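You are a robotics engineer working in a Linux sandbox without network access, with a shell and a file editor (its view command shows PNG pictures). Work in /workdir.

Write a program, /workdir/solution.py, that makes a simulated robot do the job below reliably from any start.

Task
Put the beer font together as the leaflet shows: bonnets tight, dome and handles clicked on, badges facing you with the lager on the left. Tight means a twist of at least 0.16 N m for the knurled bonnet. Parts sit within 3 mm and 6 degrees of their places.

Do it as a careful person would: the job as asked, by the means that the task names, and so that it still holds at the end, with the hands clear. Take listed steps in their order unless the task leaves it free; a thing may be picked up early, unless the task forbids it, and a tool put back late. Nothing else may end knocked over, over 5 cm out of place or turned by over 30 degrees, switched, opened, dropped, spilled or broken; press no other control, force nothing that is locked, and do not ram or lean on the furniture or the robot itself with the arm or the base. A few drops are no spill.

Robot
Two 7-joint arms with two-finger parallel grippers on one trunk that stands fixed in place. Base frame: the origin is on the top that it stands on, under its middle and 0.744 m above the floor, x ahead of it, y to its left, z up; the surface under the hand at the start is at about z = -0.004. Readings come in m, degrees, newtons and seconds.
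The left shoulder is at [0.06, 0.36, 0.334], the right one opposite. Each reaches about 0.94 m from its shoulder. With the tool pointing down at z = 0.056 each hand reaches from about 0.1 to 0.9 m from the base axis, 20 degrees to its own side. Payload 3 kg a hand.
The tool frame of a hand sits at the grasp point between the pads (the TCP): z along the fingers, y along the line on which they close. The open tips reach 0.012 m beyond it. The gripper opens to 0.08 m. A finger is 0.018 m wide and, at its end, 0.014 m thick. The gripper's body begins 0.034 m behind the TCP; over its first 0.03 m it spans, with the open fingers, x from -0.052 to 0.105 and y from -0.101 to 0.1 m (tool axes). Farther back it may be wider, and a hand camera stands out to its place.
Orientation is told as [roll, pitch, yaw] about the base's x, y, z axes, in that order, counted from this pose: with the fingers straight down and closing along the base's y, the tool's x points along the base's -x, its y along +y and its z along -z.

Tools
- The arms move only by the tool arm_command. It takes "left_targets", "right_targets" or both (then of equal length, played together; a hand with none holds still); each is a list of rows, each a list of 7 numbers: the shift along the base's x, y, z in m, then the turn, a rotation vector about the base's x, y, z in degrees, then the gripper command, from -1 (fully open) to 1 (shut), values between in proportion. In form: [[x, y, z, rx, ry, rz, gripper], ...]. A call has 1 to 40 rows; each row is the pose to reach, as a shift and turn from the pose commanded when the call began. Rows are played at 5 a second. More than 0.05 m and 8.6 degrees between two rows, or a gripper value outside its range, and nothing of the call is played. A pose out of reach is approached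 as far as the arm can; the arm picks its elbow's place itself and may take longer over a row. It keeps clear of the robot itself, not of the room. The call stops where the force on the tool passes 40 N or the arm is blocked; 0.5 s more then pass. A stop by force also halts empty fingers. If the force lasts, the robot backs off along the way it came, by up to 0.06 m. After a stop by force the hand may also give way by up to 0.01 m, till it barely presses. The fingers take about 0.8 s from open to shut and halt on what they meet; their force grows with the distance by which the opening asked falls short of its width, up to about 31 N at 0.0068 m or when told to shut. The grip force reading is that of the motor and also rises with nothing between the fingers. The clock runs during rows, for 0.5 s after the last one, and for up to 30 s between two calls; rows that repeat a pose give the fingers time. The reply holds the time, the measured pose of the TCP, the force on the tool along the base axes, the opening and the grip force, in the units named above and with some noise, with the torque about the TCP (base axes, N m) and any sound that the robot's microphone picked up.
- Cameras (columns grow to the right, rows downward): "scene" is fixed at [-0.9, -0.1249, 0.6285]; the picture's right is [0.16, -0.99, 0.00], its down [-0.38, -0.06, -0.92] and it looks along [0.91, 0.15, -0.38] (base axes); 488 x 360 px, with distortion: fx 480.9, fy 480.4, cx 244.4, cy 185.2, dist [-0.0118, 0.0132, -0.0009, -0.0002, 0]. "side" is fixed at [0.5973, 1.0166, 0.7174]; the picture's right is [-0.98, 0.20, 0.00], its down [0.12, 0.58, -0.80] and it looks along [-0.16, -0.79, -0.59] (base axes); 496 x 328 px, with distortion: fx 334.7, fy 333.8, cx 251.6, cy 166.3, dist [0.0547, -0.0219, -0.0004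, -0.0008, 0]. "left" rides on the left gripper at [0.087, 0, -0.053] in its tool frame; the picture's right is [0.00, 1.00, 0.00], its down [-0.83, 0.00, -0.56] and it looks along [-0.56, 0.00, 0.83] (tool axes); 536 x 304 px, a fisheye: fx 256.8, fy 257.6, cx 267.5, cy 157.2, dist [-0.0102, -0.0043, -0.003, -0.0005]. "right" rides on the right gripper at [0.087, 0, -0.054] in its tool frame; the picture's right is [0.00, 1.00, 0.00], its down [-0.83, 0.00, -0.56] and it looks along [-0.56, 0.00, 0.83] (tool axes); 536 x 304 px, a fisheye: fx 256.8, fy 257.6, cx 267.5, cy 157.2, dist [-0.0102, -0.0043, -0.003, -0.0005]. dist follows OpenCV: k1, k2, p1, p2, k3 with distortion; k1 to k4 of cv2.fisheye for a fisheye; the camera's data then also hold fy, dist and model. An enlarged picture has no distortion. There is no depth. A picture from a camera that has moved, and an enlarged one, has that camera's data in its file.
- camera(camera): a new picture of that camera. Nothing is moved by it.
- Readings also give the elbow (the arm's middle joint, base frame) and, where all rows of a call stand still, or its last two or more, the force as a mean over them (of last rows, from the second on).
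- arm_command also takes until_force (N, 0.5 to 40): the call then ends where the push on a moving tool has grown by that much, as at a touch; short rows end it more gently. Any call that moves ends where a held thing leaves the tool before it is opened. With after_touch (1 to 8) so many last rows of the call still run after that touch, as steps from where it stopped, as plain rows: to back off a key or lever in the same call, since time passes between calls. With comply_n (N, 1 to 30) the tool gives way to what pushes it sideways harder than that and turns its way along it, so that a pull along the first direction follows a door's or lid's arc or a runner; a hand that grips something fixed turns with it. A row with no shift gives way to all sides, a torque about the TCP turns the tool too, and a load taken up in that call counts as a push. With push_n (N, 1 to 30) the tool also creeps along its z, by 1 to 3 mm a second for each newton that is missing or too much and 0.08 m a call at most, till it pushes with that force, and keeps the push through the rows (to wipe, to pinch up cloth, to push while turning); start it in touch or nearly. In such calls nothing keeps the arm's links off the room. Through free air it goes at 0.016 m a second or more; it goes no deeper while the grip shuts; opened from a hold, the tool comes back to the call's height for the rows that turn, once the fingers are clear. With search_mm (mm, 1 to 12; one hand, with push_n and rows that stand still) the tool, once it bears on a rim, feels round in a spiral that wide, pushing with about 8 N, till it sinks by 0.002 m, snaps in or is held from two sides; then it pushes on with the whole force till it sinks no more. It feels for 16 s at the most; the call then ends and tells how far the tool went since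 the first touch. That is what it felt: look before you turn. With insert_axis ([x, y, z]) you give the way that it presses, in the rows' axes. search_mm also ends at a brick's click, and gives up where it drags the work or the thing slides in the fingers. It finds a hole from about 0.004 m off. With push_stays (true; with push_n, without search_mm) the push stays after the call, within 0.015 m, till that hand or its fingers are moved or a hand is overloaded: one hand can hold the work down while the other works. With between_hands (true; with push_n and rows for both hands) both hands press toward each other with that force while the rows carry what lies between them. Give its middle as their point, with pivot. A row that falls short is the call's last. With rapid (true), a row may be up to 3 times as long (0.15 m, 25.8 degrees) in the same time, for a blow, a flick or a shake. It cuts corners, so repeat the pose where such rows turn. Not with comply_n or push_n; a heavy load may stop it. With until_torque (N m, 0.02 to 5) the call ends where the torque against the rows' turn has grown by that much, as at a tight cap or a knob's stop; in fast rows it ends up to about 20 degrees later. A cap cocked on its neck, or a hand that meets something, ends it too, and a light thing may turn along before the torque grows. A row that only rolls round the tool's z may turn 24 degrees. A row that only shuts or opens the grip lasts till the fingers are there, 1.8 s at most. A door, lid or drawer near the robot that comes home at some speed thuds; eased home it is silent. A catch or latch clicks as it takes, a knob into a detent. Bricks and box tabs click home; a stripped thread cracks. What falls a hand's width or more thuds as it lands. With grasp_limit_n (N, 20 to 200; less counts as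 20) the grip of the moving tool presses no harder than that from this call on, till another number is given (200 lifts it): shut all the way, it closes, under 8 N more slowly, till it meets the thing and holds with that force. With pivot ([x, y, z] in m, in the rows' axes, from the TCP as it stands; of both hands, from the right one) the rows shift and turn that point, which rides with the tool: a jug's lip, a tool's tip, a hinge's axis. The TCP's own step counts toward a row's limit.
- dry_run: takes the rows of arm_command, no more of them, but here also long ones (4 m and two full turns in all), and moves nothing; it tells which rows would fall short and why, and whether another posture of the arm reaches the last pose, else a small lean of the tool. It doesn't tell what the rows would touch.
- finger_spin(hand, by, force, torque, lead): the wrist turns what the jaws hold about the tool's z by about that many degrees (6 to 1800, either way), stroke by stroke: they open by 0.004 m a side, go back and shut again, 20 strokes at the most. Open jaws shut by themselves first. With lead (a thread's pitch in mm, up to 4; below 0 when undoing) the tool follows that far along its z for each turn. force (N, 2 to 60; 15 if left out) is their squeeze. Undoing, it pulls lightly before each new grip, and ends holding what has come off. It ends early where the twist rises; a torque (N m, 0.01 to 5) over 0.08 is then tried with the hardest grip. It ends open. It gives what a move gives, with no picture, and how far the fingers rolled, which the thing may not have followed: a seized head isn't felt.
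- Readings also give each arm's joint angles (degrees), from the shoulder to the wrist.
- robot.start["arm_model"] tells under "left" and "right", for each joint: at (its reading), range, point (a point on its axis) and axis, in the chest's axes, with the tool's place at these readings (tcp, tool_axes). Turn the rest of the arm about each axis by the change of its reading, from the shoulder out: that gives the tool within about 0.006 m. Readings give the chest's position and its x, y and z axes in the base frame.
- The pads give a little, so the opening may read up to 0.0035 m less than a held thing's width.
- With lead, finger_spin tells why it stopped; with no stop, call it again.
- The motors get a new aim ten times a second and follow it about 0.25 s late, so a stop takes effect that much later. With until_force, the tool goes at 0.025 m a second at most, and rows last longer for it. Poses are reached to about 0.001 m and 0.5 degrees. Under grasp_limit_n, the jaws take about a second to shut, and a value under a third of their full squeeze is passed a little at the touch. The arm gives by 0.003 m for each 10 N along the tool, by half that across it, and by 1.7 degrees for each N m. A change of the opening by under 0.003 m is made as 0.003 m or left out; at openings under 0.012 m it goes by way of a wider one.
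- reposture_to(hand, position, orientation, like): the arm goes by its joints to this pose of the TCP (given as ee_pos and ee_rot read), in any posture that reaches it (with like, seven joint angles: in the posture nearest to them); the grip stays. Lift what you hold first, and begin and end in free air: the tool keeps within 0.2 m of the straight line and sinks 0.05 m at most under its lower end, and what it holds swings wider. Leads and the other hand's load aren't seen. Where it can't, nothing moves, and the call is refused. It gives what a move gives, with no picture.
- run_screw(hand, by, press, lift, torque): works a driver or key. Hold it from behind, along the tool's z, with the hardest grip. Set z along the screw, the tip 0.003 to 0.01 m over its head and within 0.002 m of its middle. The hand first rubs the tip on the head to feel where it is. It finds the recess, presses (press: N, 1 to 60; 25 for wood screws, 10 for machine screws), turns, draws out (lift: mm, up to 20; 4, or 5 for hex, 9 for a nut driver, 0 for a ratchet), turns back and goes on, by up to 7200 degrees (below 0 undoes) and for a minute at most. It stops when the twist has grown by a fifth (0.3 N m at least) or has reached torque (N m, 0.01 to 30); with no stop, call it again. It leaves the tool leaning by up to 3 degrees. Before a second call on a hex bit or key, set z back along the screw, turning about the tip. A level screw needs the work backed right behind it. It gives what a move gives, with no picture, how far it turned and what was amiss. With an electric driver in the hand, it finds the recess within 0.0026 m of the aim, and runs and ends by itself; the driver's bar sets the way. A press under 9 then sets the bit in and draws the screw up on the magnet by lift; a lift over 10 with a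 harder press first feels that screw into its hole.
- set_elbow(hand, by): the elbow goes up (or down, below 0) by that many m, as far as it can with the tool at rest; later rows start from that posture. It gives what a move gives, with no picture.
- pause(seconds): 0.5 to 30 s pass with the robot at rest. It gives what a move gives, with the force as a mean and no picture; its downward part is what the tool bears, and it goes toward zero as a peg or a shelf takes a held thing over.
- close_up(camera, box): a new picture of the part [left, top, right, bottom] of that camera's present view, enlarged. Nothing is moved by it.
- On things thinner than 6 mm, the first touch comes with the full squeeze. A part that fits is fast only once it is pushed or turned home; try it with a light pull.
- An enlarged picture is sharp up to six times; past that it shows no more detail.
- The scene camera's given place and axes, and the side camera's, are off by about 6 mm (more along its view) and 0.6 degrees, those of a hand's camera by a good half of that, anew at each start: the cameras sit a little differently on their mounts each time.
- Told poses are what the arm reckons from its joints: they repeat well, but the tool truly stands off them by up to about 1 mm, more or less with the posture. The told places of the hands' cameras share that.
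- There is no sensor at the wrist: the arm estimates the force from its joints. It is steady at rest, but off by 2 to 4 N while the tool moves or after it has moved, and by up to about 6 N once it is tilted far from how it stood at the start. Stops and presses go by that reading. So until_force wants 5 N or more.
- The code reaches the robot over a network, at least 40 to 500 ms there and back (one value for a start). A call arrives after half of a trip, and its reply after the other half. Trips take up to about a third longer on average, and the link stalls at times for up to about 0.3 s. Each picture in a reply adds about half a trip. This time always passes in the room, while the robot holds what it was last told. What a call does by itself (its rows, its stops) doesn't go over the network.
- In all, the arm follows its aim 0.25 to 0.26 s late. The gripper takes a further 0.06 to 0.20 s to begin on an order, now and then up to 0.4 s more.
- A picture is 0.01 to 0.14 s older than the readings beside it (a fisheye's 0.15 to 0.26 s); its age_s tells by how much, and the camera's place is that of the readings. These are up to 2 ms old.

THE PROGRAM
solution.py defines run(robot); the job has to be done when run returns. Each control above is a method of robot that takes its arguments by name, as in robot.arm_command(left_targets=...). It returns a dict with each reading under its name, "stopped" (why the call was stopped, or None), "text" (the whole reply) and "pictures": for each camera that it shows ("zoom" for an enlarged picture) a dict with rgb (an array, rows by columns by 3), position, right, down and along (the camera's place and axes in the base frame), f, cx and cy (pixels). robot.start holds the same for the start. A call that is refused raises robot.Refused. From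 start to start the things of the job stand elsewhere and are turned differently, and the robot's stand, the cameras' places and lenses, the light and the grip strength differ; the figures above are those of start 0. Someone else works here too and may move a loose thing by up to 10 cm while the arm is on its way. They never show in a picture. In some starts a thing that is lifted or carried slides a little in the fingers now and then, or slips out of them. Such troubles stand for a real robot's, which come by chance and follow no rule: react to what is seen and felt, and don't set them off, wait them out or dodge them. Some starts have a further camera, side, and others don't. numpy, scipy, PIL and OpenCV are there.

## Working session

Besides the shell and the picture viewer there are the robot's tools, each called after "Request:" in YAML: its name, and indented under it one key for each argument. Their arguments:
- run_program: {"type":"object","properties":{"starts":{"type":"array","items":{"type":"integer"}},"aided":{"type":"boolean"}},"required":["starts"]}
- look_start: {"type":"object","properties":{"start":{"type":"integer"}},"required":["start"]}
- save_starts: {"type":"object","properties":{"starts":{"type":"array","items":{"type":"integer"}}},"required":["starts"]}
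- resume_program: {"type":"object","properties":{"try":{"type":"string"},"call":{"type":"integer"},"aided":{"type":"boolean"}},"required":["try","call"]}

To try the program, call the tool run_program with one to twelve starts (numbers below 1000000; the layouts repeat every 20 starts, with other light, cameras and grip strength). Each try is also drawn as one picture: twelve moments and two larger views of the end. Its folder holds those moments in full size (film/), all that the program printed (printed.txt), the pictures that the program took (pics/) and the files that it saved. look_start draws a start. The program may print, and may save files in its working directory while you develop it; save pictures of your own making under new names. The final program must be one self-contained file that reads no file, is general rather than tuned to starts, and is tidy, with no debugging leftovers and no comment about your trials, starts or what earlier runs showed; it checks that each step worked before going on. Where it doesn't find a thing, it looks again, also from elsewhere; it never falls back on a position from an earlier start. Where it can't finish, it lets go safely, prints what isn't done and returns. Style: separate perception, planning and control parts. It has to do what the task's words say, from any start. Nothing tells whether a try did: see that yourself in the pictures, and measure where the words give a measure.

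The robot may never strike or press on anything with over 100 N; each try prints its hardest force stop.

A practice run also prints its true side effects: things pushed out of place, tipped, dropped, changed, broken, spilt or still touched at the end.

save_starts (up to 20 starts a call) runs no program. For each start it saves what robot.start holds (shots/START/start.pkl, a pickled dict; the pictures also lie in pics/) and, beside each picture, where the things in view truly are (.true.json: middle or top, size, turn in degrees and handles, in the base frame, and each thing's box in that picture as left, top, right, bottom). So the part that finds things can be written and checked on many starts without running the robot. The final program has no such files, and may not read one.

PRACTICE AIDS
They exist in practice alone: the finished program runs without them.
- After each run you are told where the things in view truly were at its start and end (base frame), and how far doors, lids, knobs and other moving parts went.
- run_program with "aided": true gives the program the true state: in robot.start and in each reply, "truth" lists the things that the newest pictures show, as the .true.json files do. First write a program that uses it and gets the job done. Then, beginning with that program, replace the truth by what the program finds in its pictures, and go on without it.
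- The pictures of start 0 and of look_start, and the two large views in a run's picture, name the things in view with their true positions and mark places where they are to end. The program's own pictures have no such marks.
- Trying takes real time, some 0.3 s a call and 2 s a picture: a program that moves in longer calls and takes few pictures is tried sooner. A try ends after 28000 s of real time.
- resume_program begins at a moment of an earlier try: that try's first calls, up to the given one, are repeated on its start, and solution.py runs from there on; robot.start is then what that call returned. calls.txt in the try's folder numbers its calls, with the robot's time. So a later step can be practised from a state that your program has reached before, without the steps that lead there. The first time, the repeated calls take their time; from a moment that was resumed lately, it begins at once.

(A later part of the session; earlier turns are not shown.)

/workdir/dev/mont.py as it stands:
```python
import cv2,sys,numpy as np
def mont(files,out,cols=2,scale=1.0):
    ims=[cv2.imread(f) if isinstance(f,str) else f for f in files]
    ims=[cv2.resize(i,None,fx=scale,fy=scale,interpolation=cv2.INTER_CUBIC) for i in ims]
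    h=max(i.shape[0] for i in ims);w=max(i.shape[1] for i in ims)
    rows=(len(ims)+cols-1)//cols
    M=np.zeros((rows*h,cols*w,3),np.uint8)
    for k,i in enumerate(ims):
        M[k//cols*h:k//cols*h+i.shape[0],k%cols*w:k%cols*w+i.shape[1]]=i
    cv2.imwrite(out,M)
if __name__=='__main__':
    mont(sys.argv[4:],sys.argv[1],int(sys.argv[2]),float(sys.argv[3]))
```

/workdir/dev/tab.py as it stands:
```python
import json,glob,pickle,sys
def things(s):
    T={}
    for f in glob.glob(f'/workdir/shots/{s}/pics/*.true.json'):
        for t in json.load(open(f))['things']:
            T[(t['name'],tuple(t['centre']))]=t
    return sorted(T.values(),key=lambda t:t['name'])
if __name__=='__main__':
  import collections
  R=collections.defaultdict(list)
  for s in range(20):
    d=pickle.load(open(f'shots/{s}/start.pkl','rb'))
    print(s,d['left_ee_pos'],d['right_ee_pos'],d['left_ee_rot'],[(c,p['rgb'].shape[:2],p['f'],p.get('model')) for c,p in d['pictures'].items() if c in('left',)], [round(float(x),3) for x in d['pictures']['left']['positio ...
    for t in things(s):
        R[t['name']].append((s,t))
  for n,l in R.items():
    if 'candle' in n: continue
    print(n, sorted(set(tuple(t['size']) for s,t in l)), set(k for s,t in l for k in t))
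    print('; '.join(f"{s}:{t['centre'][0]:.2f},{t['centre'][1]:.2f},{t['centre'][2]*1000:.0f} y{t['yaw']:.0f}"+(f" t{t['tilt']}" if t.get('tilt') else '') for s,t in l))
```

```bash
cd /workdir && cat src/o_fitter.py src/p_job.py; cat dev/dbg.py dev/build.sh dev/lg.sh dev/res.sh dev/env.sh
```

```text
class Handler:
    """Takes parts up and sets them down."""

    TOUCH, BUMP = 7, 12

    def __init__(self, rig):
        self.rig, self.planner, self.scene = rig, rig.planner, rig.scene

    @contextlib.contextmanager
    def visit(self, arm, approach):
        """Brings an arm to the start of an approach, and back out if something there goes wrong."""
        if approach.cost == math.inf:
            raise Setback(f"the {arm.side} arm has no room")
        arrived = False
        try:
            self.rig.go(arm, approach.posture)
            arrived = True
            yield
        except Obstruction:
            self.planner.shun(arm, approach)
            raise
        finally:
            if arrived and length(arm.pose[:3, 3] - approach.poses[2, :3, 3]) < 0.028:
                arm.push(approach.poses[1], 0.05)

    def look_in(self, arm, approach, middle, radius):
        """Two views of a ball in the room, taken on the way in."""
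        views = []
        for pose in approach.poses[:2]:
            arm.move(pose, force=self.BUMP)
            views.append(arm.camera.view_of(middle, radius))
            views[-1].hand += [arm.held] if arm.load else []
        return views

    def inspect(self, plan):
        """Looks closely at a plan's part, and returns it as it is seen."""
        scene, part = self.scene, plan.part
        middle, radius = part.ball()
        views = self.look_in(plan.arm, plan.approach, middle, radius + 0.01)
        others = scene.near(part, views)
        score, seen = settle(part, views, 4 * KINDS[part.kind].grain, 0.4, others)
        scene.loose.remove(part)
        if min(score, merit(seen, views[-1:], 0.0003, others)) < 0.27:
            scene.disproved.append(part)
            scene.mislaid.append(part)
            raise Setback(f"the {part.kind} is not where it was")
        scene.loose.append(seen)
        return seen

    def take(self, plan):
        """Takes a part up, and returns it as it lay."""
        arm = plan.arm
        arm.set_opening(plan.approach.opening)
        with self.visit(arm, plan.approach):
            seen = self.inspect(plan)
            approach = self.planner.adjusted(plan, seen)
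            if approach is None:
                raise Setback(f"the {seen.kind} lies otherwise than it seemed")
            self.grasp(arm, seen, plan.hold, approach)
            for pose in approach.poses[3:]:
                arm.move(pose, 0.05)
        self.check_load(arm)
        return seen

    def grasp(self, arm, part, hold, approach):
        near, grasp = approach.poses[1:3]
        if approach.opening != arm.opening:
            arm.set_opening(approach.opening)
        arm.move(near, within=0.0005)
        if arm.push(grasp, 0.025, self.TOUCH)["stopped"]:
            if arm.miss(grasp) > 0.002:
                raise Obstruction("the fingers meet something")
            arm.push(shift(0.001 * UP) @ arm.pose, 0.025)
        else:
            arm.move(grasp, within=0.0004)
        slack = apply(inverse(arm.pose), grasp[:3, 3]) * [1, 0, 1]
        arm.set_opening(hold.width - 0.0025 if part.kind == "seal" else 0.0)
        widths = (hold.width * 0.3 if hold.cost >= MAKESHIFT else hold.width * 0.85 - 0.0015,
                  hold.width * 1.1 + 0.0015)
        if not widths[0] < arm.width < widths[1]:
            arm.set_opening(approach.opening)
            raise Setback(f"the fingers did not close on the {part.kind}")
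        self.scene.loose.remove(part)
        arm.load = part.at(shift(slack) @ inverse(hold.grip))

    def check_load(self, arm):
        """Looks at how the load sits in the fingers, and notes where it was lost if it is gone."""
        middle, radius = arm.held.ball()
        view = arm.camera.view_of(middle, radius + 0.008)
        score, seen = find_in_hand(arm.held, [view])
        kind = KINDS[seen.kind]
        if arm.width < 0.001 or (arm.opening > 0 and
                                 tint_share([view], seen.point(kind.probes), kind.colour).max() < 0.3):
            self.scene.mislaid.append(arm.held)
            arm.load = None
            raise Setback(f"the {seen.kind} has slipped out of the fingers")
        if score > 0.2:
            arm.load = arm.load.at(inverse(view.tool) @ seen.pose)

    def let_go(self, arm, approach, part):
        """Opens the fingers and withdraws. Returns two views of the part, taken on the way out."""
        arm.set_opening(approach.opening)
        arm.load = None
        views, (middle, radius) = [], part.ball()
        for pose in shift(arm.pose[:3, 3] - approach.poses[2, :3, 3]) @ approach.poses[3:]:
            arm.move(pose, 0.05)
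            views.append(arm.camera.view_of(middle, radius + 0.01))
        return views

    def set_down(self, arm, wanted, seat):
        """Sets the load down at the wanted place, or else where there is room."""
        place, approach = self.planner.to_set_down(arm, wanted, seat)
        with self.visit(arm, approach):
            arm.move(approach.poses[1], force=self.BUMP)
            self.check_load(arm)
            drop = arm.held.surface(0.01)[:, 2].min() - arm.load.at(place.pose).surface(0.01)[:, 2].min()
            extra = 0.0005 if arm.load.kind == "seal" else 0.006
            arm.push(shift(-(drop + extra) * UP) @ arm.pose, 0.015, self.TOUCH)
            part = arm.load.at(place.pose)
            self.scene.loose.append(part)
            self.let_go(arm, approach, part)


class Fitter(Handler):
    """Puts parts on their seats and makes them fast."""

    FIRM = 32
    TIGHT = 0.25

    def install(self, arm, step):
        scene, part = self.scene, arm.load
        approach = self.planner.to_place(arm, part, [present_hold(arm)], step.place(scene.font),
                                         thorough=True)[0]
        with self.visit(arm, approach):
            font = self.sight_seat(arm, step, approach)
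            seat = approach.poses[2] @ part.pose
            seat[:3, 3] = font.point(step.seat)
            if not any(self.enter(arm, step, font, seat) for _ in range(2)):
                raise Obstruction(f"the {step.title} does not go in")
            fast = self.fasten(arm, step)
            part = part.at(seat)
            views = self.let_go(arm, approach, part)
        score, seen = find_seated(part, views, [font, *scene.fitted])
        scene.fitted.append(part.at(scene.font.frame(*step.seat)))
        return fast

    def sight_seat(self, arm, step, approach):
        """The font, placed by what the arm's own camera sees of it around a seat."""
        font = self.scene.font
        middle = font.point(*step.seat[:2], (step.mouth + step.snag) / 2)
        views = self.look_in(arm, approach, middle, min(arm.load.ball()[1], 0.1) + 0.015)
        return fit(font, views, freedom(1.5, 0.05), (2.5, 1.5, 0.8, 0.5), self.scene.fitted)

    def enter(self, arm, step, font, seat):
        """Lowers the load into its seat, feeling for the way if need be. Says if it went in."""
        self.check_load(arm)
        seated = seat @ inverse(arm.load.pose)
        hover = shift(((step.mouth - step.seat[2]) * font.scale + 4) * MM * UP) @ seated
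        arm.move(hover, force=self.BUMP, within=0.0003)
        if step.kind == "seal":
            arm.push(seated, 0.01, self.TOUCH)
            return True
        force = self.FIRM if step.kind == "piston" else self.TOUCH
        for feel in (False, True):
            if feel:
                arm.play([np.zeros(6)] * 3, push_n=10, search_mm=4, insert_axis=[0, 0, -1])
            arm.push(shift((seated[2, 3] - arm.pose[2, 3] - 0.012) * UP) @ arm.pose, 0.012, force)
            if font.drawn(arm.held.origin)[2] < step.snag:
                return True
        arm.move(shift(0.02 * UP) @ hover, 0.03)
        return False

    def fasten(self, arm, step):
        """Screws or clicks the load home. Says whether it was felt or heard to get there."""
        if step.kind == "bonnet":
            return self.screw(arm)
        if step.kind in ("dome", "handle"):
            return "heard" in arm.push(shift(-0.018 * UP) @ arm.pose, 0.008, self.FIRM)
        return True

    def screw(self, arm):
        """Runs the bonnet down, then twists it once more to measure that it is tight."""
        start = arm.pose
        for _ in range(3):
            if arm.call("finger_spin", hand=arm.side, by=1800, force=15, torque=self.TIGHT,
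                        lead=1.5)["stopped"]:
                break
        arm.opening = arm.width
        arm.move(shift(arm.pose[:3, 3] - start[:3, 3]) @ start)
        arm.set_opening(0.0)
        slack = arm.reading("moment")[2]
        arm.play([np.radians([0, 0, 0, 0, 0, -degrees]) for degrees in range(1, 31)],
                 until_torque=self.TIGHT)
        return arm.reading("moment")[2] - slack > 0.2


def leaflet_steps():
    steps = [Step("drip tray", "tray", (TRAY_X, 0, 7), 11, 9.5),
             Step("drip grid", "grid", (TRAY_X, 0, 23), 31, 27.5)]
    for side, sign in SIDES.items():
        steps += [Step(f"{side} {kind}", kind, (TAP_X, sign * TAP_Y, height), mouth, snag)
                  for kind, height, mouth, snag in (("seal", TAP_TOP - 3, TAP_TOP, TAP_TOP),
                                                    ("piston", 195, 219, 204),
                                                    ("bonnet", 202.8, 245, 216))]
    steps.append(Step("dome", "dome", (0, 0, 226.5), COLUMN_TOP, 232.3))
    steps += [Step(kind, kind, (0, SIDES[side] * TAP_Y, 210.5), SLOT_TOP, 215)
              for kind, side in (("lager badge", "left"), ("cider badge", "right"))]
    steps += [Step(f"{side} handle", "handle", (TAP_X, sign * TAP_Y, 228), 245, 238)
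              for side, sign in SIDES.items()]
    return steps


class Job:
    """Works through the leaflet."""

    ATTEMPTS = 12

    def __init__(self, robot):
        self.rig = Rig(robot)
        self.scout = Scout(self.rig)
        self.steps = leaflet_steps()
        self.fitter = None

    def prepare(self):
        self.scout.take_stock([step.kind for step in self.steps])
        self.fitter = Fitter(self.rig)

    def seat_of(self, part):
        return next(step for step in self.steps if step.kind == part.kind).place(self.rig.scene.font)

    def next_plan(self, step):
        """What to move next for a step: its part, or first another one that is in the way."""
        scene, planner = self.rig.scene, self.rig.planner
        while scene.mislaid:
            part = scene.mislaid.pop()
            self.scout.find(part.kind, part.ball()[0])
        if all(part.kind != step.kind for part in scene.loose):
            self.scout.find(step.kind)
        parts = [part for part in scene.loose if part.kind == step.kind]
        seated = parts[0].at(step.place(scene.font).pose)
        plans = itertools.chain(
            (planner.to_shift(other, self.seat_of(other))[1] for other in scene.beside(seated, 0.006)),
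            map(planner.choose, [parts], [step]),
            (planner.to_shift(other, self.seat_of(other))[1] for other in scene.beside(parts[0], 0.06)))
        plan = next(filter(None, plans), None)
        if plan is None:
            raise Impasse(f"the {step.kind} is out of reach")
        return plan

    def attempt(self, step):
        """Moves one part. Says whether the step is done by that."""
        plan, fitter = self.next_plan(step), self.fitter
        arm, seat = plan.arm, self.seat_of(plan.part)
        try:
            fitter.take(plan)
            if plan.stopover:
                fitter.set_down(arm, plan.stopover, seat)
                return False
            fitter.install(arm, step)
            return True
        except Setback:
            if arm.load:
                fitter.check_load(arm)
                fitter.set_down(arm, Place(plan.part.pose), seat)
            raise

    def do(self, step):
        for _ in range(self.ATTEMPTS):
            try:
                if self.attempt(step):
                    return
            except Setback as setback:
                print(f"{step.title}: {setback}")
        raise Impasse(f"the {step.title} has failed too often")

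    def run(self):
        try:
            self.prepare()
            while self.steps:
                self.do(self.steps[0])
                print(f"{self.steps.pop(0).title}: done")
        except Impasse as impasse:
            print(f"Stopped, as {impasse}. Not done:", ", ".join(step.title for step in self.steps))
        for arm in self.rig.arms:
            self.rig.park(arm)


def run(robot):
    Job(robot).run()

import pickle, time, os
np.set_printoptions(suppress=True,linewidth=200,precision=2)
class Spy:
    "logs every call; keeps the pictures' data"
    def __init__(s,robot):
        s.r=robot;s.start=robot.start;s.Refused=robot.Refused;s.n=0;s.f=open('log.txt','w');s.t0=time.time();s.truth=[];s.k=0;s.dump=open('fits.pkl','wb');s.views=open('views.pkl','wb')
    def log(s,*a):
        print(*a,file=s.f,flush=True)
    def __getattr__(s,name):
        def call(**kw):
            side=kw.get('hand') or kw.get('camera') or ('left' if 'left_targets' in kw else 'right' if 'right_targets' in kw else s.__dict__.get('side','left'))
            s.side=side
            brief=' '.join(f'{k}={v}' if not k.endswith('targets') else f'{len(v)}x{np.round(np.array(v[-1][:3])*1e3,1).tolist()}' for k,v in kw.items() if k not in('hand','camera','position','orientation','like','box','seconds'))
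            try: o=getattr(s.r,name)(**kw)
            except s.Refused as e:
                s.log('REFUSED',name,side,np.round(kw.get('like',[])),np.round(kw.get('position',[]),3),e);raise
            s.n+=1
            if 'time' in o:
                std=('stopped','text','time','pictures','truth','chest position','chest axes')
                extra={k:v for k,v in o.items() if k not in std and not k.startswith(('left_','right_')) and 'joints allow' not in k and not k.startswith('stopped in')}
                s.log(f"  #{s.n} t{o['time']:.0f}/{time.time()-s.t0:.0f}",name[:5],side[0],brief,np.round(np.array(o[side+'_ee_pos'])*1e3,1).tolist(),'F',o[side+'_force'],'w',round(o[side+'_width']*1e3,1),o[side+'_gripper_force'],np.round(o[side+'_joint angles']).astype(int).tolist() if name=='reposture_to' else '','LIKE '+str(np.round(kw['like'])) if 'like' in kw and np.abs(np.array(kw['like'])-o[side+'_joint angles']).max()>8 else '','M',o[side+'_moment'],'R',o[side+'_ee_rot'],'STOP '+o['stopped'][11:].replace(' hand): the force on the tool changed by as much as was asked',' uf)').replace('; the commanded pose now lies on the row\'s line, as far along as the tool got','') if o['stopped'] else '','EXTRA '+str(extra) if extra else '')
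                if name=='finger_spin' or o['stopped'] or 'search_mm' in kw: print(s.n,o['text'],file=open('texts.txt','a'))
            if o.get('truth'): s.truth=o['truth'];print(s.n,o['truth'],file=open('truth.txt','a'))
            return o
        return call
def pack(v):
    return dict(n=v.n,f=v.focal,cx=v.centre[0],cy=v.centre[1],told=v.told,side=v.camera.arm.side,corr=v.camera.correction.copy(),cast=getattr(v.camera,'cast',None),hand=(v.tool,v.opening),more=v.hand)
def _tile(v,th,others,size=300):
    k=size/max(v.rgb.shape[:2]);im=cv2.resize((255*(v.rgb[...,::-1]/255.)**0.75).astype(np.uint8),None,fx=k,fy=k,interpolation=cv2.INTER_AREA)
    P,_=v.outline(th,v.pixel_size(th.ball()[0])*9,others)
    for u,w in (v.project(P)+.5)*k-.5: cv2.circle(im,(int(u*16),int(w*16)),8,(0,255,0),-1,cv2.LINE_AA,4)
    return im[::-1,::-1]
def _install(S):
    import sys
    G=globals();depth=[0]
    e0=Camera.enlarge
    def enlarge(self,box):
        v=e0(self,box);v.n=S.n;pickle.dump((S.n,cv2.imencode('.jpg',v.rgb,[cv2.IMWRITE_JPEG_QUALITY,95])[1],pack(v)),S.views);S.views.flush();return v
    Camera.enlarge=enlarge
    def wrapfit(name,oi):
        f0=G[name]
        def f(*a,**k):
            depth[0]+=1
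            try: r=f0(*a,**k)
            finally: depth[0]-=1
            g,V=a[:2]
            if depth[0]==0 and len(V)<=3 and g.kind!='pads':
                th=r[1] if isinstance(r,tuple) else r;oth=a[oi] if len(a)>oi else k.get('others',());S.k+=1
                R=V[-1].tool[:3,:3];who=sys._getframe(1).f_code.co_name
                c=g.drawn(g.ball()[0]) if g.kind!='font' else g.drawn(V[-1].tool[:3,3])
                S.log(f'FIT{S.k} {who} {g.kind} tool-d',(th.point(c)-g.point(c))@R*1e3,np.degrees(difference(g.pose,th.pose)[3:]@R),f's{th.scale/g.scale:.3f} g{grade(g,V,.0004,oth):.2f}>{grade(th,V,.0004,oth):.2f}',f'm{r[0]:.2f}' if isinstance(r,tuple) else '')
                cv2.imwrite(f'f{S.k}.jpg',np.hstack([_tile(v,th,oth) for v in V]))
                pickle.dump((S.k,who,g,th,[pack(v) for v in V],list(oth)),S.dump);S.dump.flush()
            return r
        G[name]=f
    wrapfit('fit',4);wrapfit('settle',4)
    for n,i in (('find_in_hand',9),('find_seated',2)):
        if n in G: wrapfit(n,i)
    s0=Scene.seek
    def seek(self,name,views,*a,**k):
        t=time.time();depth[0]+=1
        try: r=s0(self,name,views,*a,**k)
        finally: depth[0]-=1
        S.log('SEEK',name,len(views),[(round(float(m),2),(th.ball()[0]*1e3).round().tolist(),round(float(th.axis[2]),2)) for m,th in r],f'{time.time()-t:.0f}s')
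        pickle.dump(([pack(v) for v in views],self),open(f'seek{S.n}_{name[:4]}.pkl','wb'));return r
    Scene.seek=seek
    c0=Planner.choose
    def choose(self,parts,step,*a,**k):
        t=time.time();pickle.dump((self.scene,step),open(f'scene{S.n}.pkl','wb'));r=c0(self,parts,step,*a,**k)
        S.log(f'CHOOSE @{S.n}',step.title,r and (r[1].side,'tilt',round(angle_between(r[2].grip[:3,2],-UP)*np.sign(r[2].grip[2,0]+1e-9)),round(float(r[2].cost),2),round(float(r[3].cost),2),round(float(r[3].opening),3)),f'{time.time()-t:.0f}s');return r
    Planner.choose=choose
    def after(cls,name,fn):
        f0=getattr(cls,name)
        def f(self,*a,**k):
            r=f0(self,*a,**k);fn(r,self,*a);return r
        setattr(cls,name,f)
    def true(kind,near):
        c=[x for x in S.truth if kind in x['name']]
        return min(c,key=lambda x:length(x['centre']-near)) if c else None
    def cmp(th):
        m=th.point(th.drawn(th.corners()).min(0)/2+th.drawn(th.corners()).max(0)/2);x=true(th.kind,m)
        return '' if not x else f"true-belief {((x['centre']-m)*1e3).round(1)} tilt {x.get('tilt',0)}/{angle_between(th.axis,UP):.0f}"
    after(Fitter,'enter',lambda r,self,arm,step,font,seat:S.log('ENTER',step.title,r,font.drawn(arm.held.origin)-step.seat,cmp(arm.held)))
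    after(Fitter,'fasten',lambda r,self,arm,step,*a:S.log('FASTEN',step.title,r))
    after(Handler,'check_load',lambda r,self,arm:S.log('LOAD',cmp(arm.held)))
    after(Handler,'let_go',lambda r,self,arm,ap,part:S.log('LEFT',part.kind,cmp(part)))
    after(Planner,'to_shift',lambda r,self,part,seat:S.log('SHIFT',part.kind,r[0],r[1] and (r[1].arm.side,r[1].hold.cost,r[1].stopover.pose[:3,3].round(3))))
    i0=Setback.__init__
    def init(self,*a): S.log('SETBACK',*a);i0(self,*a)
    Setback.__init__=init
    for c in list(G.values()):
        if isinstance(c,type) and c.__module__==Job.__module__ and c.__name__!='Job':
            c.__module__='__main__';setattr(sys.modules['__main__'],c.__name__,c)
    d0=Job.do
    def do(self,step):
        pickle.dump((self.rig.scene,[(a.camera.correction,a.camera.cast,a.parked,a.opening,a.load) for a in self.rig.arms],step.title,S.start0),open(f'state{S.n}.pkl','wb'))
        S.log(f'STEP @{S.n}',step.title)
        if step.title==G.get('STOP_AT'): raise SystemExit
        return d0(self,step)
    Job.do=do
    if 'RESUME' in G:
        scene,arms,title,S.start=pickle.loads(G['RESUME'])
        def prepare(self):
            self.rig.planner.scene=scene;self.fitter=Fitter(self.rig)
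            scene.font.solids=font_shape();scene.stand.solids=stand_shape()
            for t in scene.loose+scene.fitted: t.solids=KINDS[t.kind].solids
            for a,x in zip(self.rig.arms,arms): a.camera.correction,a.camera.cast,a.parked,a.opening,a.load=x
            self.steps[:]=self.steps[[s.title for s in self.steps].index(title):];self.rig.arms[0].rest()
        Job.prepare=prepare
    S.start0={k:v for k,v in S.start.items() if k!='truth'}
    S.start0['pictures']={k:dict(p,rgb=np.zeros((*p['rgb'].shape[:2],0),np.uint8)) for k,p in S.start['pictures'].items()}
_run=run
def run(robot):
    S=Spy(robot);_install(S)
    try: _run(S)
    except SystemExit: pass
#!/bin/bash
cd /workdir; cat src/*.py "$@" > solution.py; python3 -m py_compile solution.py; rm -rf __pycache__
#!/bin/bash
# usage: lg.sh RUN [lo hi] : events only, or all calls between two call numbers
d=$(ls -d /workdir/runs/*$1* | tail -1)
if [ -z "$2" ]; then grep -E "^[A-Z]|EXTRA|LIKE|STOP" $d/log.txt | grep -vE "^STEP|STOP.* uf\)" ; else awk -v lo=$2 -v hi=$3 '/^  #/{n=substr($1,2)+0} n>=lo&&n<=hi' $d/log.txt | grep -v " pause "; fi | sed -E 's/^ +//; s/ +/ /g; s/, /,/g; s/\[ /[/g; s/ \]/]/g; s/t[0-9]+\/[0-9]+ //; s/arm_c //; s/until_force/uf/; s/tool-d //; s/true-belief /T/; s/find_//; s/np.float64//g' | if [ -z "$M" ]; then sed -E 's/M \[[^]]*\] R \[[^]]*\]//'; else cat; fi | cut -c1-${W:-210}
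#!/bin/bash
# usage: res.sh RUNPREFIX CALL [stop title] : dev build that resumes from that state
cd /workdir; python3 -c "
import glob,sys
b=open(glob.glob('runs/$1*/state$2.pkl')[0],'rb').read()
print('RESUME=bytes.fromhex(%r)'%b.hex());print('STOP_AT=%r'%'$3')" > /tmp/res.py; dev/build.sh /tmp/res.py dev/dbg.py $4
export OMP_NUM_THREADS=1 OPENBLAS_NUM_THREADS=1
```

```bash
cd /workdir && ls runs | tail -8; ls runs/*017* | head -30; cut -c1-420 runs/*017*/texts.txt | grep -E "^[0-9]+ " | head -40
```

```text
010_start8
011_start9
012_start9
013_start9
014_start9
015_start9
016_start9
017_start2
calls.txt
f1.jpg
f10.jpg
f11.jpg
f12.jpg
f13.jpg
f14.jpg
f15.jpg
f16.jpg
f17.jpg
f18.jpg
f19.jpg
f2.jpg
f20.jpg
f21.jpg
f22.jpg
f23.jpg
f24.jpg
f25.jpg
f26.jpg
f27.jpg
f28.jpg
f29.jpg
f3.jpg
f30.jpg
f31.jpg
f32.jpg
f33.jpg
f34.jpg
f35.jpg
128 time: 221.4
171 time: 290.8
172 time: 298.1
173 time: 299.4
195 time: 330.9
196 time: 331.9
227 time: 377.7
340 time: 542.3
341 time: 607.1
342 time: 631.4
345 time: 639.7
406 time: 725.8
491 time: 865.2
```

```bash
cd /workdir && W=170 dev/lg.sh 017 | head -150
```

```text
SEEK grid 32 [(0.68,[77.0,-167.0,4.0],1.0)] 10s
SEEK tray 32 [(0.5,[254.0,192.0,6.0],1.0)] 7s
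SEEK dome 32 [(0.65,[395.0,363.0,9.0],1.0)] 2s
SEEK lager badge 32 [(0.64,[332.0,-225.0,36.0],1.0)] 4s
SEEK cider badge 32 [(0.57,[320.0,-332.0,36.0],1.0)] 3s
SEEK seal 32 [(0.81,[249.0,-139.0,-1.0],1.0),(0.78,[151.0,-52.0,-1.0],1.0)] 1s
SEEK bonnet 32 [(0.43,[407.0,154.0,3.0],1.0),(0.39,[416.0,245.0,2.0],1.0)] 3s
SEEK piston 32 [(0.59,[380.0,-462.0,22.0],1.0),(0.49,[495.0,-424.0,22.0],1.0)] 10s
SEEK handle 32 [(0.47,[458.0,-262.0,13.0],-0.13),(0.36,[381.0,-205.0,18.0],0.03)] 13s
CHOOSE @66 drip tray ('right','tilt',0,0.0,0.31,0.017) 0s
FIT1 inspect tray [0.19 0.03 1.23] [-0.25 0.79 -0.19] s1.000 g0.19>0.34 m0.34
SETBACK the tray is not where it was
#79 repos r [477.9,-731.1,435.9] F [1.5,0.3,-1.4] w 16.5 0.0 [-26,-1,-15,104,-1,77,12] LIKE [-42. -1. 0. 104. -1. 77. 12.]  
SEEK tray 8 [(0.56,[205.0,230.0,4.0],1.0)] 2s
CHOOSE @93 drip tray ('right','tilt',0,0.0,0.04,0.017) 0s
FIT2 inspect tray [-1.53 -0.8 -0.6] [0.42 0.42 0.14] s1.000 g0.34>0.45 m0.45
FIT3 check_load tray [0.03 -0.24 0.03] [-0.35 -0.15 0.05] s0.998 g0.27>0.54 m0.54
LOAD T[2.4 0.5 1.1] tilt 1/1
FIT4 sight_seat font [0.64 -0.57 -0.19] [-0. 0. -0.] s1.000 g0.30>0.32 
FIT5 check_load tray [0.01 -0.08 0.] [-0.1 -0.02 -0.07] s0.999 g0.41>0.43 m0.43
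LOAD T[-1. -2.4 1.] tilt 0/0
ENTER drip tray True [0.16 0.06 0.62] T[-0.6 -2.5 1.9] tilt 1/0
FASTEN drip tray True
LEFT tray T[-0.5 -2.4 0.6] tilt 2/0
FIT6 install tray [0.7 -0.24 -0.25] [-0.26 2.04 0.08] s1.000 g0.25>0.56 m0.56
CHOOSE @135 drip grid ('left','tilt',-10,0.4,1.66,0.031) 3s
FIT7 inspect grid [0.54 -1.57 -0.08] [-0.06 0.35 -0.04] s1.000 g0.19>0.64 m0.64
FIT8 check_load grid [-0.05 -0.61 -0.11] [0.15 0.01 0.15] s1.000 g0.52>0.62 m0.62
LOAD T[-1. 0.5 0.1] tilt 0/0
FIT9 sight_seat font [0.08 -0.38 0.33] [-0. -0. -0.01] s1.000 g0.37>0.38 
FIT10 check_load grid [-0.11 -0.17 -0.33] [0.1 -0.08 -0.09] s1.001 g0.43>0.61 m0.61
LOAD T[0.6 0.5 -0.4] tilt 0/0
#172 l 3x[0.0,0.0,0.0] push_n=10 search_mm=4 insert_axis=[0,0,-1] [305.4,-2.7,36.4] F [-0.2,-0.1,-0.5] w 16.3 38.8  STOP row 3 (left hand): it sank and bears again,or is 
ENTER drip grid True [-0.2 1.33 -1.15] T[0.2 0.7 0.5] tilt 0/1
FASTEN drip grid True
LEFT grid T[0.1 2.2 -0.7] tilt 0/0
FIT11 install grid [0.06 1.31 0.33] [0.13 0.35 0.05] s1.000 g0.02>0.29 m0.29
CHOOSE @180 left seal ('left','tilt',0,0.0,0.11,0.031) 1s
FIT12 inspect seal [1.91 -1.15 -0.94] [-0.42 -1.22 -0.79] s1.000 g0.06>0.71 m0.71
#195 l 3x[0.0,0.0,0.0] [152.7,-50.8,10.5] F [-0.3,0.3,-0.7] w 14.3 0.2  STOP row 2 (left hand): the held thing left the tool; the commanded pose is now the measured one 
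#196 l 4x[1.3,0.5,35.0] [153.2,-50.0,27.7] F [-0.6,-1.2,-0.3] w 14.3 5.4  STOP row 3 (left hand): the held thing left the tool; the commanded pose is now the measured one
SETBACK stopped in row 3 (left hand): the held thing left the tool; the commanded pose is now the measured one
FIT13 check_load seal [0.06 0. 0.13] [-0.12 -0. 0.] s1.000 g-0.01>-0.01 m-0.01
SETBACK the seal has slipped out of the fingers
SEEK seal 8 [(0.79,[153.0,-51.0,-3.0],1.0)] 2s
CHOOSE @212 left seal ('left','tilt',0,0.0,0.68,0.031) 1s
FIT14 inspect seal [1.35 -0.15 -0.07] [0.8 -0.44 0.1] s1.000 g0.10>0.69 m0.69
#227 l 3x[0.0,0.0,0.0] [249.6,-137.6,9.8] F [0.1,-0.8,1.2] w 10.8 25.2  STOP row 2 (left hand): the held thing left the tool; the commanded pose is now the measured one 
SETBACK the fingers did not close on the seal
CHOOSE @229 left seal ('left','tilt',0,0.0,0.8,0.031) 3s
FIT15 inspect seal [0.2 -0.55 0.13] [0.37 -1.24 -1.22] s1.000 g0.46>0.71 m0.71
FIT16 check_load seal [-0.13 -0.25 0.19] [-1.98 -0.06 0.05] s0.984 g0.37>0.44 m0.44
LOAD T[0.4 0.4 -0.3] tilt 0/2
FIT17 sight_seat font [0.3 0. 0.15] [-0.02 -0.01 -0.01] s1.000 g0.40>0.52 
FIT18 check_load seal [-0.13 -1.04 0.1] [1.52 -0.12 0.08] s0.987 g0.32>0.51 m0.51
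LOAD T[0.2 1.2 -0.] tilt 3/2
ENTER left seal True [0.2 0.5 1.25] T[0.2 1.9 -0.1] tilt 3/0
FASTEN left seal True
LEFT seal T[0.5 1.4 1.3] tilt 4/0
FIT19 install seal [-0.1 0.56 -0.98] [0.2 3.71 -0.1] s1.000 g0.13>0.54 m0.54
CHOOSE @267 left piston ('right','tilt',0,0.0,0.0,0.027) 1s
FIT20 inspect piston [1.72 0.54 -0.71] [-0.52 -0.39 -0.31] s1.000 g0.12>0.59 m0.48
FIT21 check_load piston [0.17 -0.46 -0.24] [-0.1 -0.16 0.] s1.008 g0.23>0.36 m0.36
LOAD T[1. 0.3 -2.2] tilt 0/0
FIT22 sight_seat font [0.23 -0.42 0.55] [-0.07 0.03 -0.01] s1.000 g0.41>0.52 
FIT23 check_load piston [0.22 0.16 -0.18] [0.09 -0.13 -0.] s1.009 g0.31>0.34 m0.34
LOAD T[-1.2 1.4 -2.] tilt 0/0
ENTER left piston True [0.22 0.94 -2.11] T[-0.6 0.9 -0.4] tilt 1/0
FASTEN left piston True
LEFT piston T[-0.2 0.6 -0.6] tilt 0/0
FIT24 install piston [0.69 0.04 -0.42] [-0.19 1.27 -0.01] s1.000 g0.58>0.57 m0.57
CHOOSE @308 left bonnet ('right','tilt',0,0.0,0.32,0.051) 3s
FIT25 inspect bonnet [1.14 0.39 0.35] [-1.26 0.68 -1.35] s1.000 g0.24>0.67 m0.58
FIT26 check_load bonnet [-0.04 -0.22 -0.22] [-0.07 -0.02 -0.] s1.002 g0.58>0.66 m0.66
LOAD T[0.4 -0.2 -0.1] tilt 0/1
FIT27 sight_seat font [0.82 0.26 -0.12] [0.02 -0.04 -0.01] s1.000 g0.45>0.56 
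FIT28 check_load bonnet [0.09 -0.32 0.21] [-0.36 0.11 -0.05] s1.000 g0.44>0.43 m0.43
LOAD T[0. 0.6 0.5] tilt 1/0
ENTER left bonnet True [0.5 0.66 2.68] T[0.3 1.2 0.4] tilt 0/0
#341 finge r by=1800 force=15 torque=0.25 lead=1.5 [346.9,58.1,227.8] F [1.0,-0.4,0.2] w 55.3 0.1  EXTRA {'fingers rolled': 980.0,'strokes': 6}
#342 finge r by=1800 force=15 torque=0.25 lead=1.5 [347.5,58.3,227.4] F [0.9,-0.6,-1.0] w 55.3 0.1  STOP t the wrist rose to the torque asked for EXTRA {'fingers rolled':
#345 r 30x[0.0,0.0,0.0] until_torque=0.25 [346.8,58.6,227.4] F [1.4,-0.3,0.2] w 35.2 39.6  STOP row 3 (right hand): the torque grew by the amount asked; the commanded pos
FASTEN left bonnet False
LEFT bonnet T[0.9 1.8 -1.7] tilt 0/0
FIT29 install bonnet [-0.08 0.07 0.73] [0.48 -0.25 0.] s1.000 g0.30>0.46 m0.46
CHOOSE @352 right seal ('right','tilt',0,0.0,1.13,0.031) 2s
FIT30 inspect seal [1.79 -0.82 -2.72] [0.5 -1.07 -2.25] s1.000 g0.23>0.72 m0.72
FIT31 check_load seal [0.04 -0.12 0.6] [-1.04 0.01 -0.01] s0.985 g0.20>0.46 m0.46
LOAD T[-1.8 -1.1 -1.4] tilt 1/0
FIT32 sight_seat font [0.68 0.51 0.33] [-0. -0.02 0.01] s1.000 g0.18>0.53 
FIT33 check_load seal [0.02 -0.6 0.41] [1.01 0. -0.] s0.989 g0.30>0.38 m0.38
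LOAD T[1.4 1.6 -1.5] tilt 0/1
ENTER right seal True [0.33 0.05 1.52] T[1.3 1.6 -0.2] tilt 1/0
FASTEN right seal True
LEFT seal T[1.6 1.6 1.4] tilt 2/0
FIT34 install seal [-0.4 0.33 -3.14] [-3.34 -3.19 0.06] s1.000 g-0.00>0.56 m0.56
CHOOSE @391 right piston ('right','tilt',0,0.0,0.52,0.027) 0s
FIT35 inspect piston [1.57 0.18 -1.25] [0.01 -1.1 0.06] s1.000 g0.32>0.57 m0.48
#406 r 5x[0.4,-1.0,40.3] [378.8,-465.2,121.9] F [-0.1,-0.7,-2.8] w 0.0 28.1  STOP row 5 (right hand): the held thing left the tool; the commanded pose is now the measured
SETBACK stopped in row 5 (right hand): the held thing left the tool; the commanded pose is now the measured one
FIT36 check_load piston [-5.94 -0.24 15.1] [0.16 -15.43 0.02] s0.999 g-0.06>0.05 m0.05
SETBACK the piston has slipped out of the fingers
SEEK piston 8 [] 0s
#453 repos l [395.3,-2.6,445.4] F [-1.0,-0.3,2.3] w 30.2 0.1 [39,5,9,93,-2,107,-2] LIKE [48. 5. -0. 93. -1. 107. -2.]  
SEEK piston 24 [(0.56,[131.0,-514.0,3.0],-0.06)] 10s
SHIFT piston 11.861926833781137 ('right',(6.231465034131065),array([0.14,-0.17,0.]))
CHOOSE @462 right piston ('right','tilt',-110,6.23,1.0,0.038) 16s
FIT37 inspect piston [0.74 0.57 0.6] [-0.3 0.68 -0.26] s1.000 g0.28>0.70 m0.70
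FIT38 check_load piston [0.15 0.24 0.55] [-0.59 0.01 -1.68] s1.009 g0.11>0.36 m0.36
LOAD T[-0.3 -0.7 0.4] tilt 94/96
#486 repos r [434.3,-445.8,171.3] F [2.3,-0.7,-0.7] w 16.0 39.2 [14,-1,-5,171,51,-30,-55] LIKE [50. -1. -42. 171. 51. -30. -56.]  
FIT39 check_load piston [-0.2 -0.11 -0.15] [0.02 -0.07 0.29] s1.010 g0.31>0.41 m0.41
LOAD T[-0.2 0.3 -0.] tilt 91/93
LEFT piston T[-0. 0. -1.8] tilt 93/94
CHOOSE @498 right piston ('left','tilt',75,2.0,0.43,0.027) 3s
FIT40 inspect piston [2.29 -0.99 0.64] [0. 0.39 -0.06] s1.000 g-0.00>0.59 m0.54
FIT41 check_load piston [-0.61 -0.5 -0.87] [0.22 -0.04 0.76] s0.990 g0.15>0.61 m0.61
LOAD T[-2.9 1. -0.5] tilt 94/93
FIT42 sight_seat font [-0.35 -0.6 0.48] [-0. -0. -0.] s1.000 g0.35>0.38 
FIT43 check_load piston [0.07 0.01 0.32] [-0.22 -0.25 -0.81] s0.999 g0.51>0.60 m0.60
LOAD T[0.6 -0.5 -2.] tilt 1/1
ENTER right piston True [1.33 0.63 -2.9] T[0.5 -0.4 5.4] tilt 4/1
FASTEN right piston True
LEFT piston T[1.6 0.1 2.3] tilt 4/0
FIT44 install piston [4.3 -0.4 1.16] [-0.03 -1.46 -0.23] s1.000 g0.01>0.54 m0.54
CHOOSE @542 right bonnet ('left','tilt',-10,1.25,0.15,0.051) 1s
FIT45 inspect bonnet [0.59 0.19 1.61] [-0.93 0.36 -0.55] s1.000 g0.05>0.66 m0.48
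SETBACK the bonnet is not where it was
SEEK bonnet 8 [(0.34,[407.0,154.0,1.0],1.0)] 2s
CHOOSE @563 right bonnet ('left','tilt',-10,1.25,0.18,0.051) 1s
FIT46 inspect bonnet [0.25 -0.24 -0.73] [-0.64 1.23 -1.24] s1.000 g0.53>0.65 m0.50
SETBACK the bonnet is not where it was
SEEK bonnet 8 [(0.26,[407.0,154.0,1.0],1.0)] 2s
SEEK bonnet 24 [(0.25,[407.0,154.0,3.0],1.0)] 12s
SEEK bonnet 8 [(0.28,[407.0,154.0,1.0],1.0)] 2s
SEEK bonnet 8 [(0.24,[407.0,153.0,1.0],1.0)] 1s
#661 repos l [254.6,-77.0,236.2] F [0.1,1.0,0.2] w 50.3 0.0 [102,-5,-36,139,-4,45,99] LIKE [110. -6. -44. 139. -6. 45. 100.]  
SEEK bonnet 8 [(0.1,[257.0,73.0,24.0],0.01)] 4s
#667 repos l [336.9,-97.3,313.9] F [-1.7,0.2,-0.4] w 50.3 0.0 [98,-2,-38,124,-6,57,33] LIKE [87. -2. -27. 124. -5. 57. 33.]  
SEEK bonnet 8 [(0.13,[467.0,20.0,14.0],-0.14)] 3s
SEEK bonnet 8 [(0.07,[152.0,443.0,15.0],-0.02)] 1s
SEEK bonnet 8 [(0.29,[580.0,530.0,10.0],-0.07)] 2s
SEEK bonnet 8 [(0.21,[93.0,268.0,10.0],-0.09)] 2s
SEEK bonnet 8 [(0.38,[68.0,-8.0,16.0],0.02)] 2s
SHIFT bonnet inf None
CHOOSE @728 right bonnet None 0s
```

```bash
cd /workdir/dev && cat vw.py && cat lib.py && cat t10.py && python3 vw.py 017 3 300 f25 f45 f46 f44 f24 f29 && grep -A25 -E "^(195|227|341|342|345) time" ../runs/*017*/texts.txt | grep -vE "^(left|right)_(elbow|joint)|chest|truth" | cut -c1-250 | head -90
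```

```text
import sys,glob,pickle,cv2,numpy as np
from mont import mont
def views(run):
    import lib,__main__
    for k in dir(lib):
        if not hasattr(__main__,k): setattr(__main__,k,getattr(lib,k))
    D={};f=open(sorted(glob.glob(f'/workdir/runs/*{run}*/views.pkl'))[-1],'rb')
    while True:
        try: n,j,p=pickle.load(f)
        except EOFError: return D
        D[n]=dict(p,jpg=j)
if __name__=='__main__':
    run,cols,size,*ns=sys.argv[1:];D=views(run);size=int(size);ims=[];d=sorted(glob.glob(f'/workdir/runs/*{run}*'))[-1]
    for a in ns:
        if a[0]=='f': L=[(a,cv2.imread(f'{d}/{a}.jpg'))];L=[(a,x) for x in np.array_split(L[0][1],max(1,round(L[0][1].shape[1]/L[0][1].shape[0])),1)]
        else:
            lo,hi=(a.split('-')*2)[:2];L=[(n,cv2.imdecode(D[n]['jpg'],1)[::-1,::-1,::-1]) for n in D if int(lo)<=n<=int(hi)]
        for n,im in L:
            k=size/max(im.shape[:2]);im=cv2.resize(im,None,fx=k,fy=k,interpolation=cv2.INTER_AREA);cv2.putText(im,str(n),(3,14),0,.5,(255,0,255),1);ims.append(im)
    mont(ims,'/workdir/v/a.png',int(cols))
import os
os.environ["OMP_NUM_THREADS"]=os.environ["OPENBLAS_NUM_THREADS"]="1"
import glob,os
for _f in sorted(glob.glob('/workdir/src/*.py')):
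    exec(compile(open(_f).read(),_f,'exec'),globals())
import pickle
from mont import mont
class Cam:
    def __init__(s): s.correction=np.eye(4)
def draw(view,things,spacing=1.5e-3,scale=1,flip=True,color=(0,255,0)):
    im=cv2.resize(view.rgb[...,::-1],None,fx=scale,fy=scale,interpolation=cv2.INTER_CUBIC)
    for t in things:
        P,_=view.outline(t,spacing)
        for u,v in (view.project(P)+0.5)*scale-0.5:
            cv2.circle(im,(int(u*16),int(v*16)),8,color,-1,cv2.LINE_AA,4)
    return im[::-1,::-1].copy() if flip else im
def unpack(p,cam):
    rgb=cv2.imdecode(p['jpg'],1);T=p['told']
    pic=dict(rgb=rgb,f=p['f'],cx=p['cx'],cy=p['cy'],position=T[:3,3],right=T[:3,0],down=T[:3,1],along=T[:3,2])
    v=View(pic,cam,*p['hand']);v.side=p['side']
    return v
np.set_printoptions(suppress=True,linewidth=170,precision=3)
def crops(V,th,n=3,size=260,others=(),dots=True,grow=1.5):
    m,r=th.ball();out=[]
    V=sorted([v for v in V if v.seen(v.project(m)[None])[0]>0],key=lambda v:v.pixel_size(m)-v.contains(v.project(m),r/v.pixel_size(m)))
    for v in V[:n]:
        c=v.project(m);k=size/(2*grow*r/v.pixel_size(m));M=np.array([[k,0,size/2-k*c[0]],[0,k,size/2-k*c[1]]])
        im=cv2.warpAffine((255*(v.rgb[...,::-1]/255.)**0.7).astype(np.uint8),M,(size,size),flags=cv2.INTER_CUBIC)
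        P,_=v.outline(th,r/12,others)
        if dots:
          for u,w in (v.project(P)-c)*k+size/2: cv2.circle(im,(int(u*16),int(w*16)),10,(0,255,0),-1,cv2.LINE_AA,4)
        out.append(im[::-1,::-1])
    return out+[np.zeros((size,size,3),np.uint8)]*(n-len(out))
from t7 import *
import time,sys
from tab import things
NAMES={'grid':1,'tray':1,'dome':1,'lager badge':1,'cider badge':1,'seal':2,'bonnet':2,'piston':2,'handle':2}
stand=Thing('s',stand_shape(),np.eye(4));ims=[]
for s in sys.argv[1:]:
    s,*show=s.split(':');s=int(s)
    V,F,f=loadcal(s);T=things(s);t=time.time()
    S=Scene(f,V);S.mask(V);l=S.leaflets[0];L=[x for x in T if 'leaflet' in x['name']]
    print(s,'leaf',round(grade(l,loadcal(s)[0],.003),2),L and l.drawn(L[0]['centre']).round(),end='')
    for n,c in NAMES.items():
        R=S.seek(n,V,c+1,S.spots(1.25*KINDS[n].grain));out=[]
        for m,th in R:
            e=min([length(th.ball()[0]-x['centre']) for x in T if n in x['name']]+[9])
            out.append(f'{m*100:.0f}{"L" if is_lying(th) else ""}'+(f':{e*1e3:.0f}' if e<0.02 else 'x'))
            if n in show: ims+=crops(V,th,2,230)
        S.loose+=[th for m,th in R[:c]]
        print(f' {n[:4]}',' '.join(out),end=';')
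    print(f' {time.time()-t:.0f}s')
    pickle.dump([(x.kind,x.pose,x.scale) for x in [S.rack,l]+S.loose],open(f'sc{s}.pkl','wb'))
if ims: mont(ims,'../v/a.png',8)
195 time: 330.9
left_ee_pos: [0.1527, -0.0508, 0.0105]
left_ee_rot: [0.0, -2.0, -169.3]
left_force: [-0.3, 0.3, -0.7]
left_mean force: [-0.04, 0.24, -0.38]
left_moment: [0.08, 0.0, -0.01]
left_width: 0.0143
left_gripper_force: 0.2
right_ee_pos: [0.1465, -0.8477, 0.4685]
right_ee_rot: [0.2, 0.1, -79.9]
right_force: [1.1, -0.4, -1.1]
right_mean force: [1.12, -0.45, -0.98]
right_moment: [0.01, 0.03, 0.16]
right_width: 0.0181
right_gripper_force: 0.1
left joints allow a turn about the tool's z of: [170.0, -260.0]
stopped in row 2 (left hand): the held thing left the tool; the commanded pose is now the measured one
196 time: 331.9
left_ee_pos: [0.1532, -0.05, 0.0277]
left_ee_rot: [0.0, -2.0, -169.3]
--
227 time: 377.7
left_ee_pos: [0.2496, -0.1376, 0.0098]
left_ee_rot: [-1.4, -1.2, -90.0]
left_force: [0.1, -0.8, 1.2]
left_mean force: [-0.05, -0.85, 1.19]
left_moment: [0.22, -0.03, 0.01]
left_width: 0.0108
left_gripper_force: 25.2
right_ee_pos: [0.1465, -0.8477, 0.4685]
right_ee_rot: [0.2, 0.1, -79.9]
right_force: [0.6, -0.4, -0.8]
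right_mean force: [0.74, -0.4, -0.84]
right_moment: [-0.02, -0.05, 0.11]
right_width: 0.0181
right_gripper_force: 0.1
left joints allow a turn about the tool's z of: [230.0, -180.0]
stopped in row 2 (left hand): the held thing left the tool; the commanded pose is now the measured one
340 time: 542.3
left_ee_pos: [0.146, 0.8484, 0.468]
left_ee_rot: [-0.1, 0.0, 79.8]
--
341 time: 607.1
left_ee_pos: [0.1461, 0.8484, 0.468]
left_ee_rot: [-0.1, 0.0, 79.8]
left_force: [-0.7, -0.3, 0.4]
left_mean force: [-0.73, -0.37, 0.38]
left_moment: [0.18, 0.04, 0.13]
left_width: 0.0302
left_gripper_force: 0.0
right_ee_pos: [0.3469, 0.0581, 0.2278]
right_ee_rot: [0.2, 0.5, -37.1]
right_force: [1.0, -0.4, 0.2]
right_mean force: [0.83, -0.57, 0.19]
right_moment: [-0.19, 0.12, 0.15]
right_width: 0.0553
right_gripper_force: 0.1
fingers rolled: 980.0
strokes: 6
342 time: 631.4
left_ee_pos: [0.1461, 0.8484, 0.468]
left_ee_rot: [-0.1, 0.0, 79.8]
left_force: [-0.7, -0.3, 0.3]
left_mean force: [-0.73, -0.28, 0.32]
left_moment: [0.19, 0.03, 0.12]
left_width: 0.0302
left_gripper_force: 0.1
right_ee_pos: [0.3475, 0.0583, 0.2274]
right_ee_rot: [-0.3, 0.1, 165.7]
right_force: [0.9, -0.6, -1.0]
right_mean force: [0.94, -0.6, -1.17]
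right_moment: [0.03, -0.05, 0.01]
right_width: 0.0553
right_gripper_force: 0.1
fingers rolled: 32.0
strokes: 2
stopped: the twist at the wrist rose to the torque asked for
345 time: 639.7
left_ee_pos: [0.1461, 0.8484, 0.468]
left_ee_rot: [-0.1, 0.0, 79.8]
left_force: [-0.7, 0.0, 0.3]
left_moment: [0.17, 0.02, 0.12]
left_width: 0.0302
left_gripper_force: 0.1
right_ee_pos: [0.3468, 0.0586, 0.2274]
right_ee_rot: [-0.1, -0.3, 42.2]
right_force: [1.4, -0.3, 0.2]
right_moment: [-0.03, -0.04, 0.03]
right_width: 0.0352
right_gripper_force: 39.6
```

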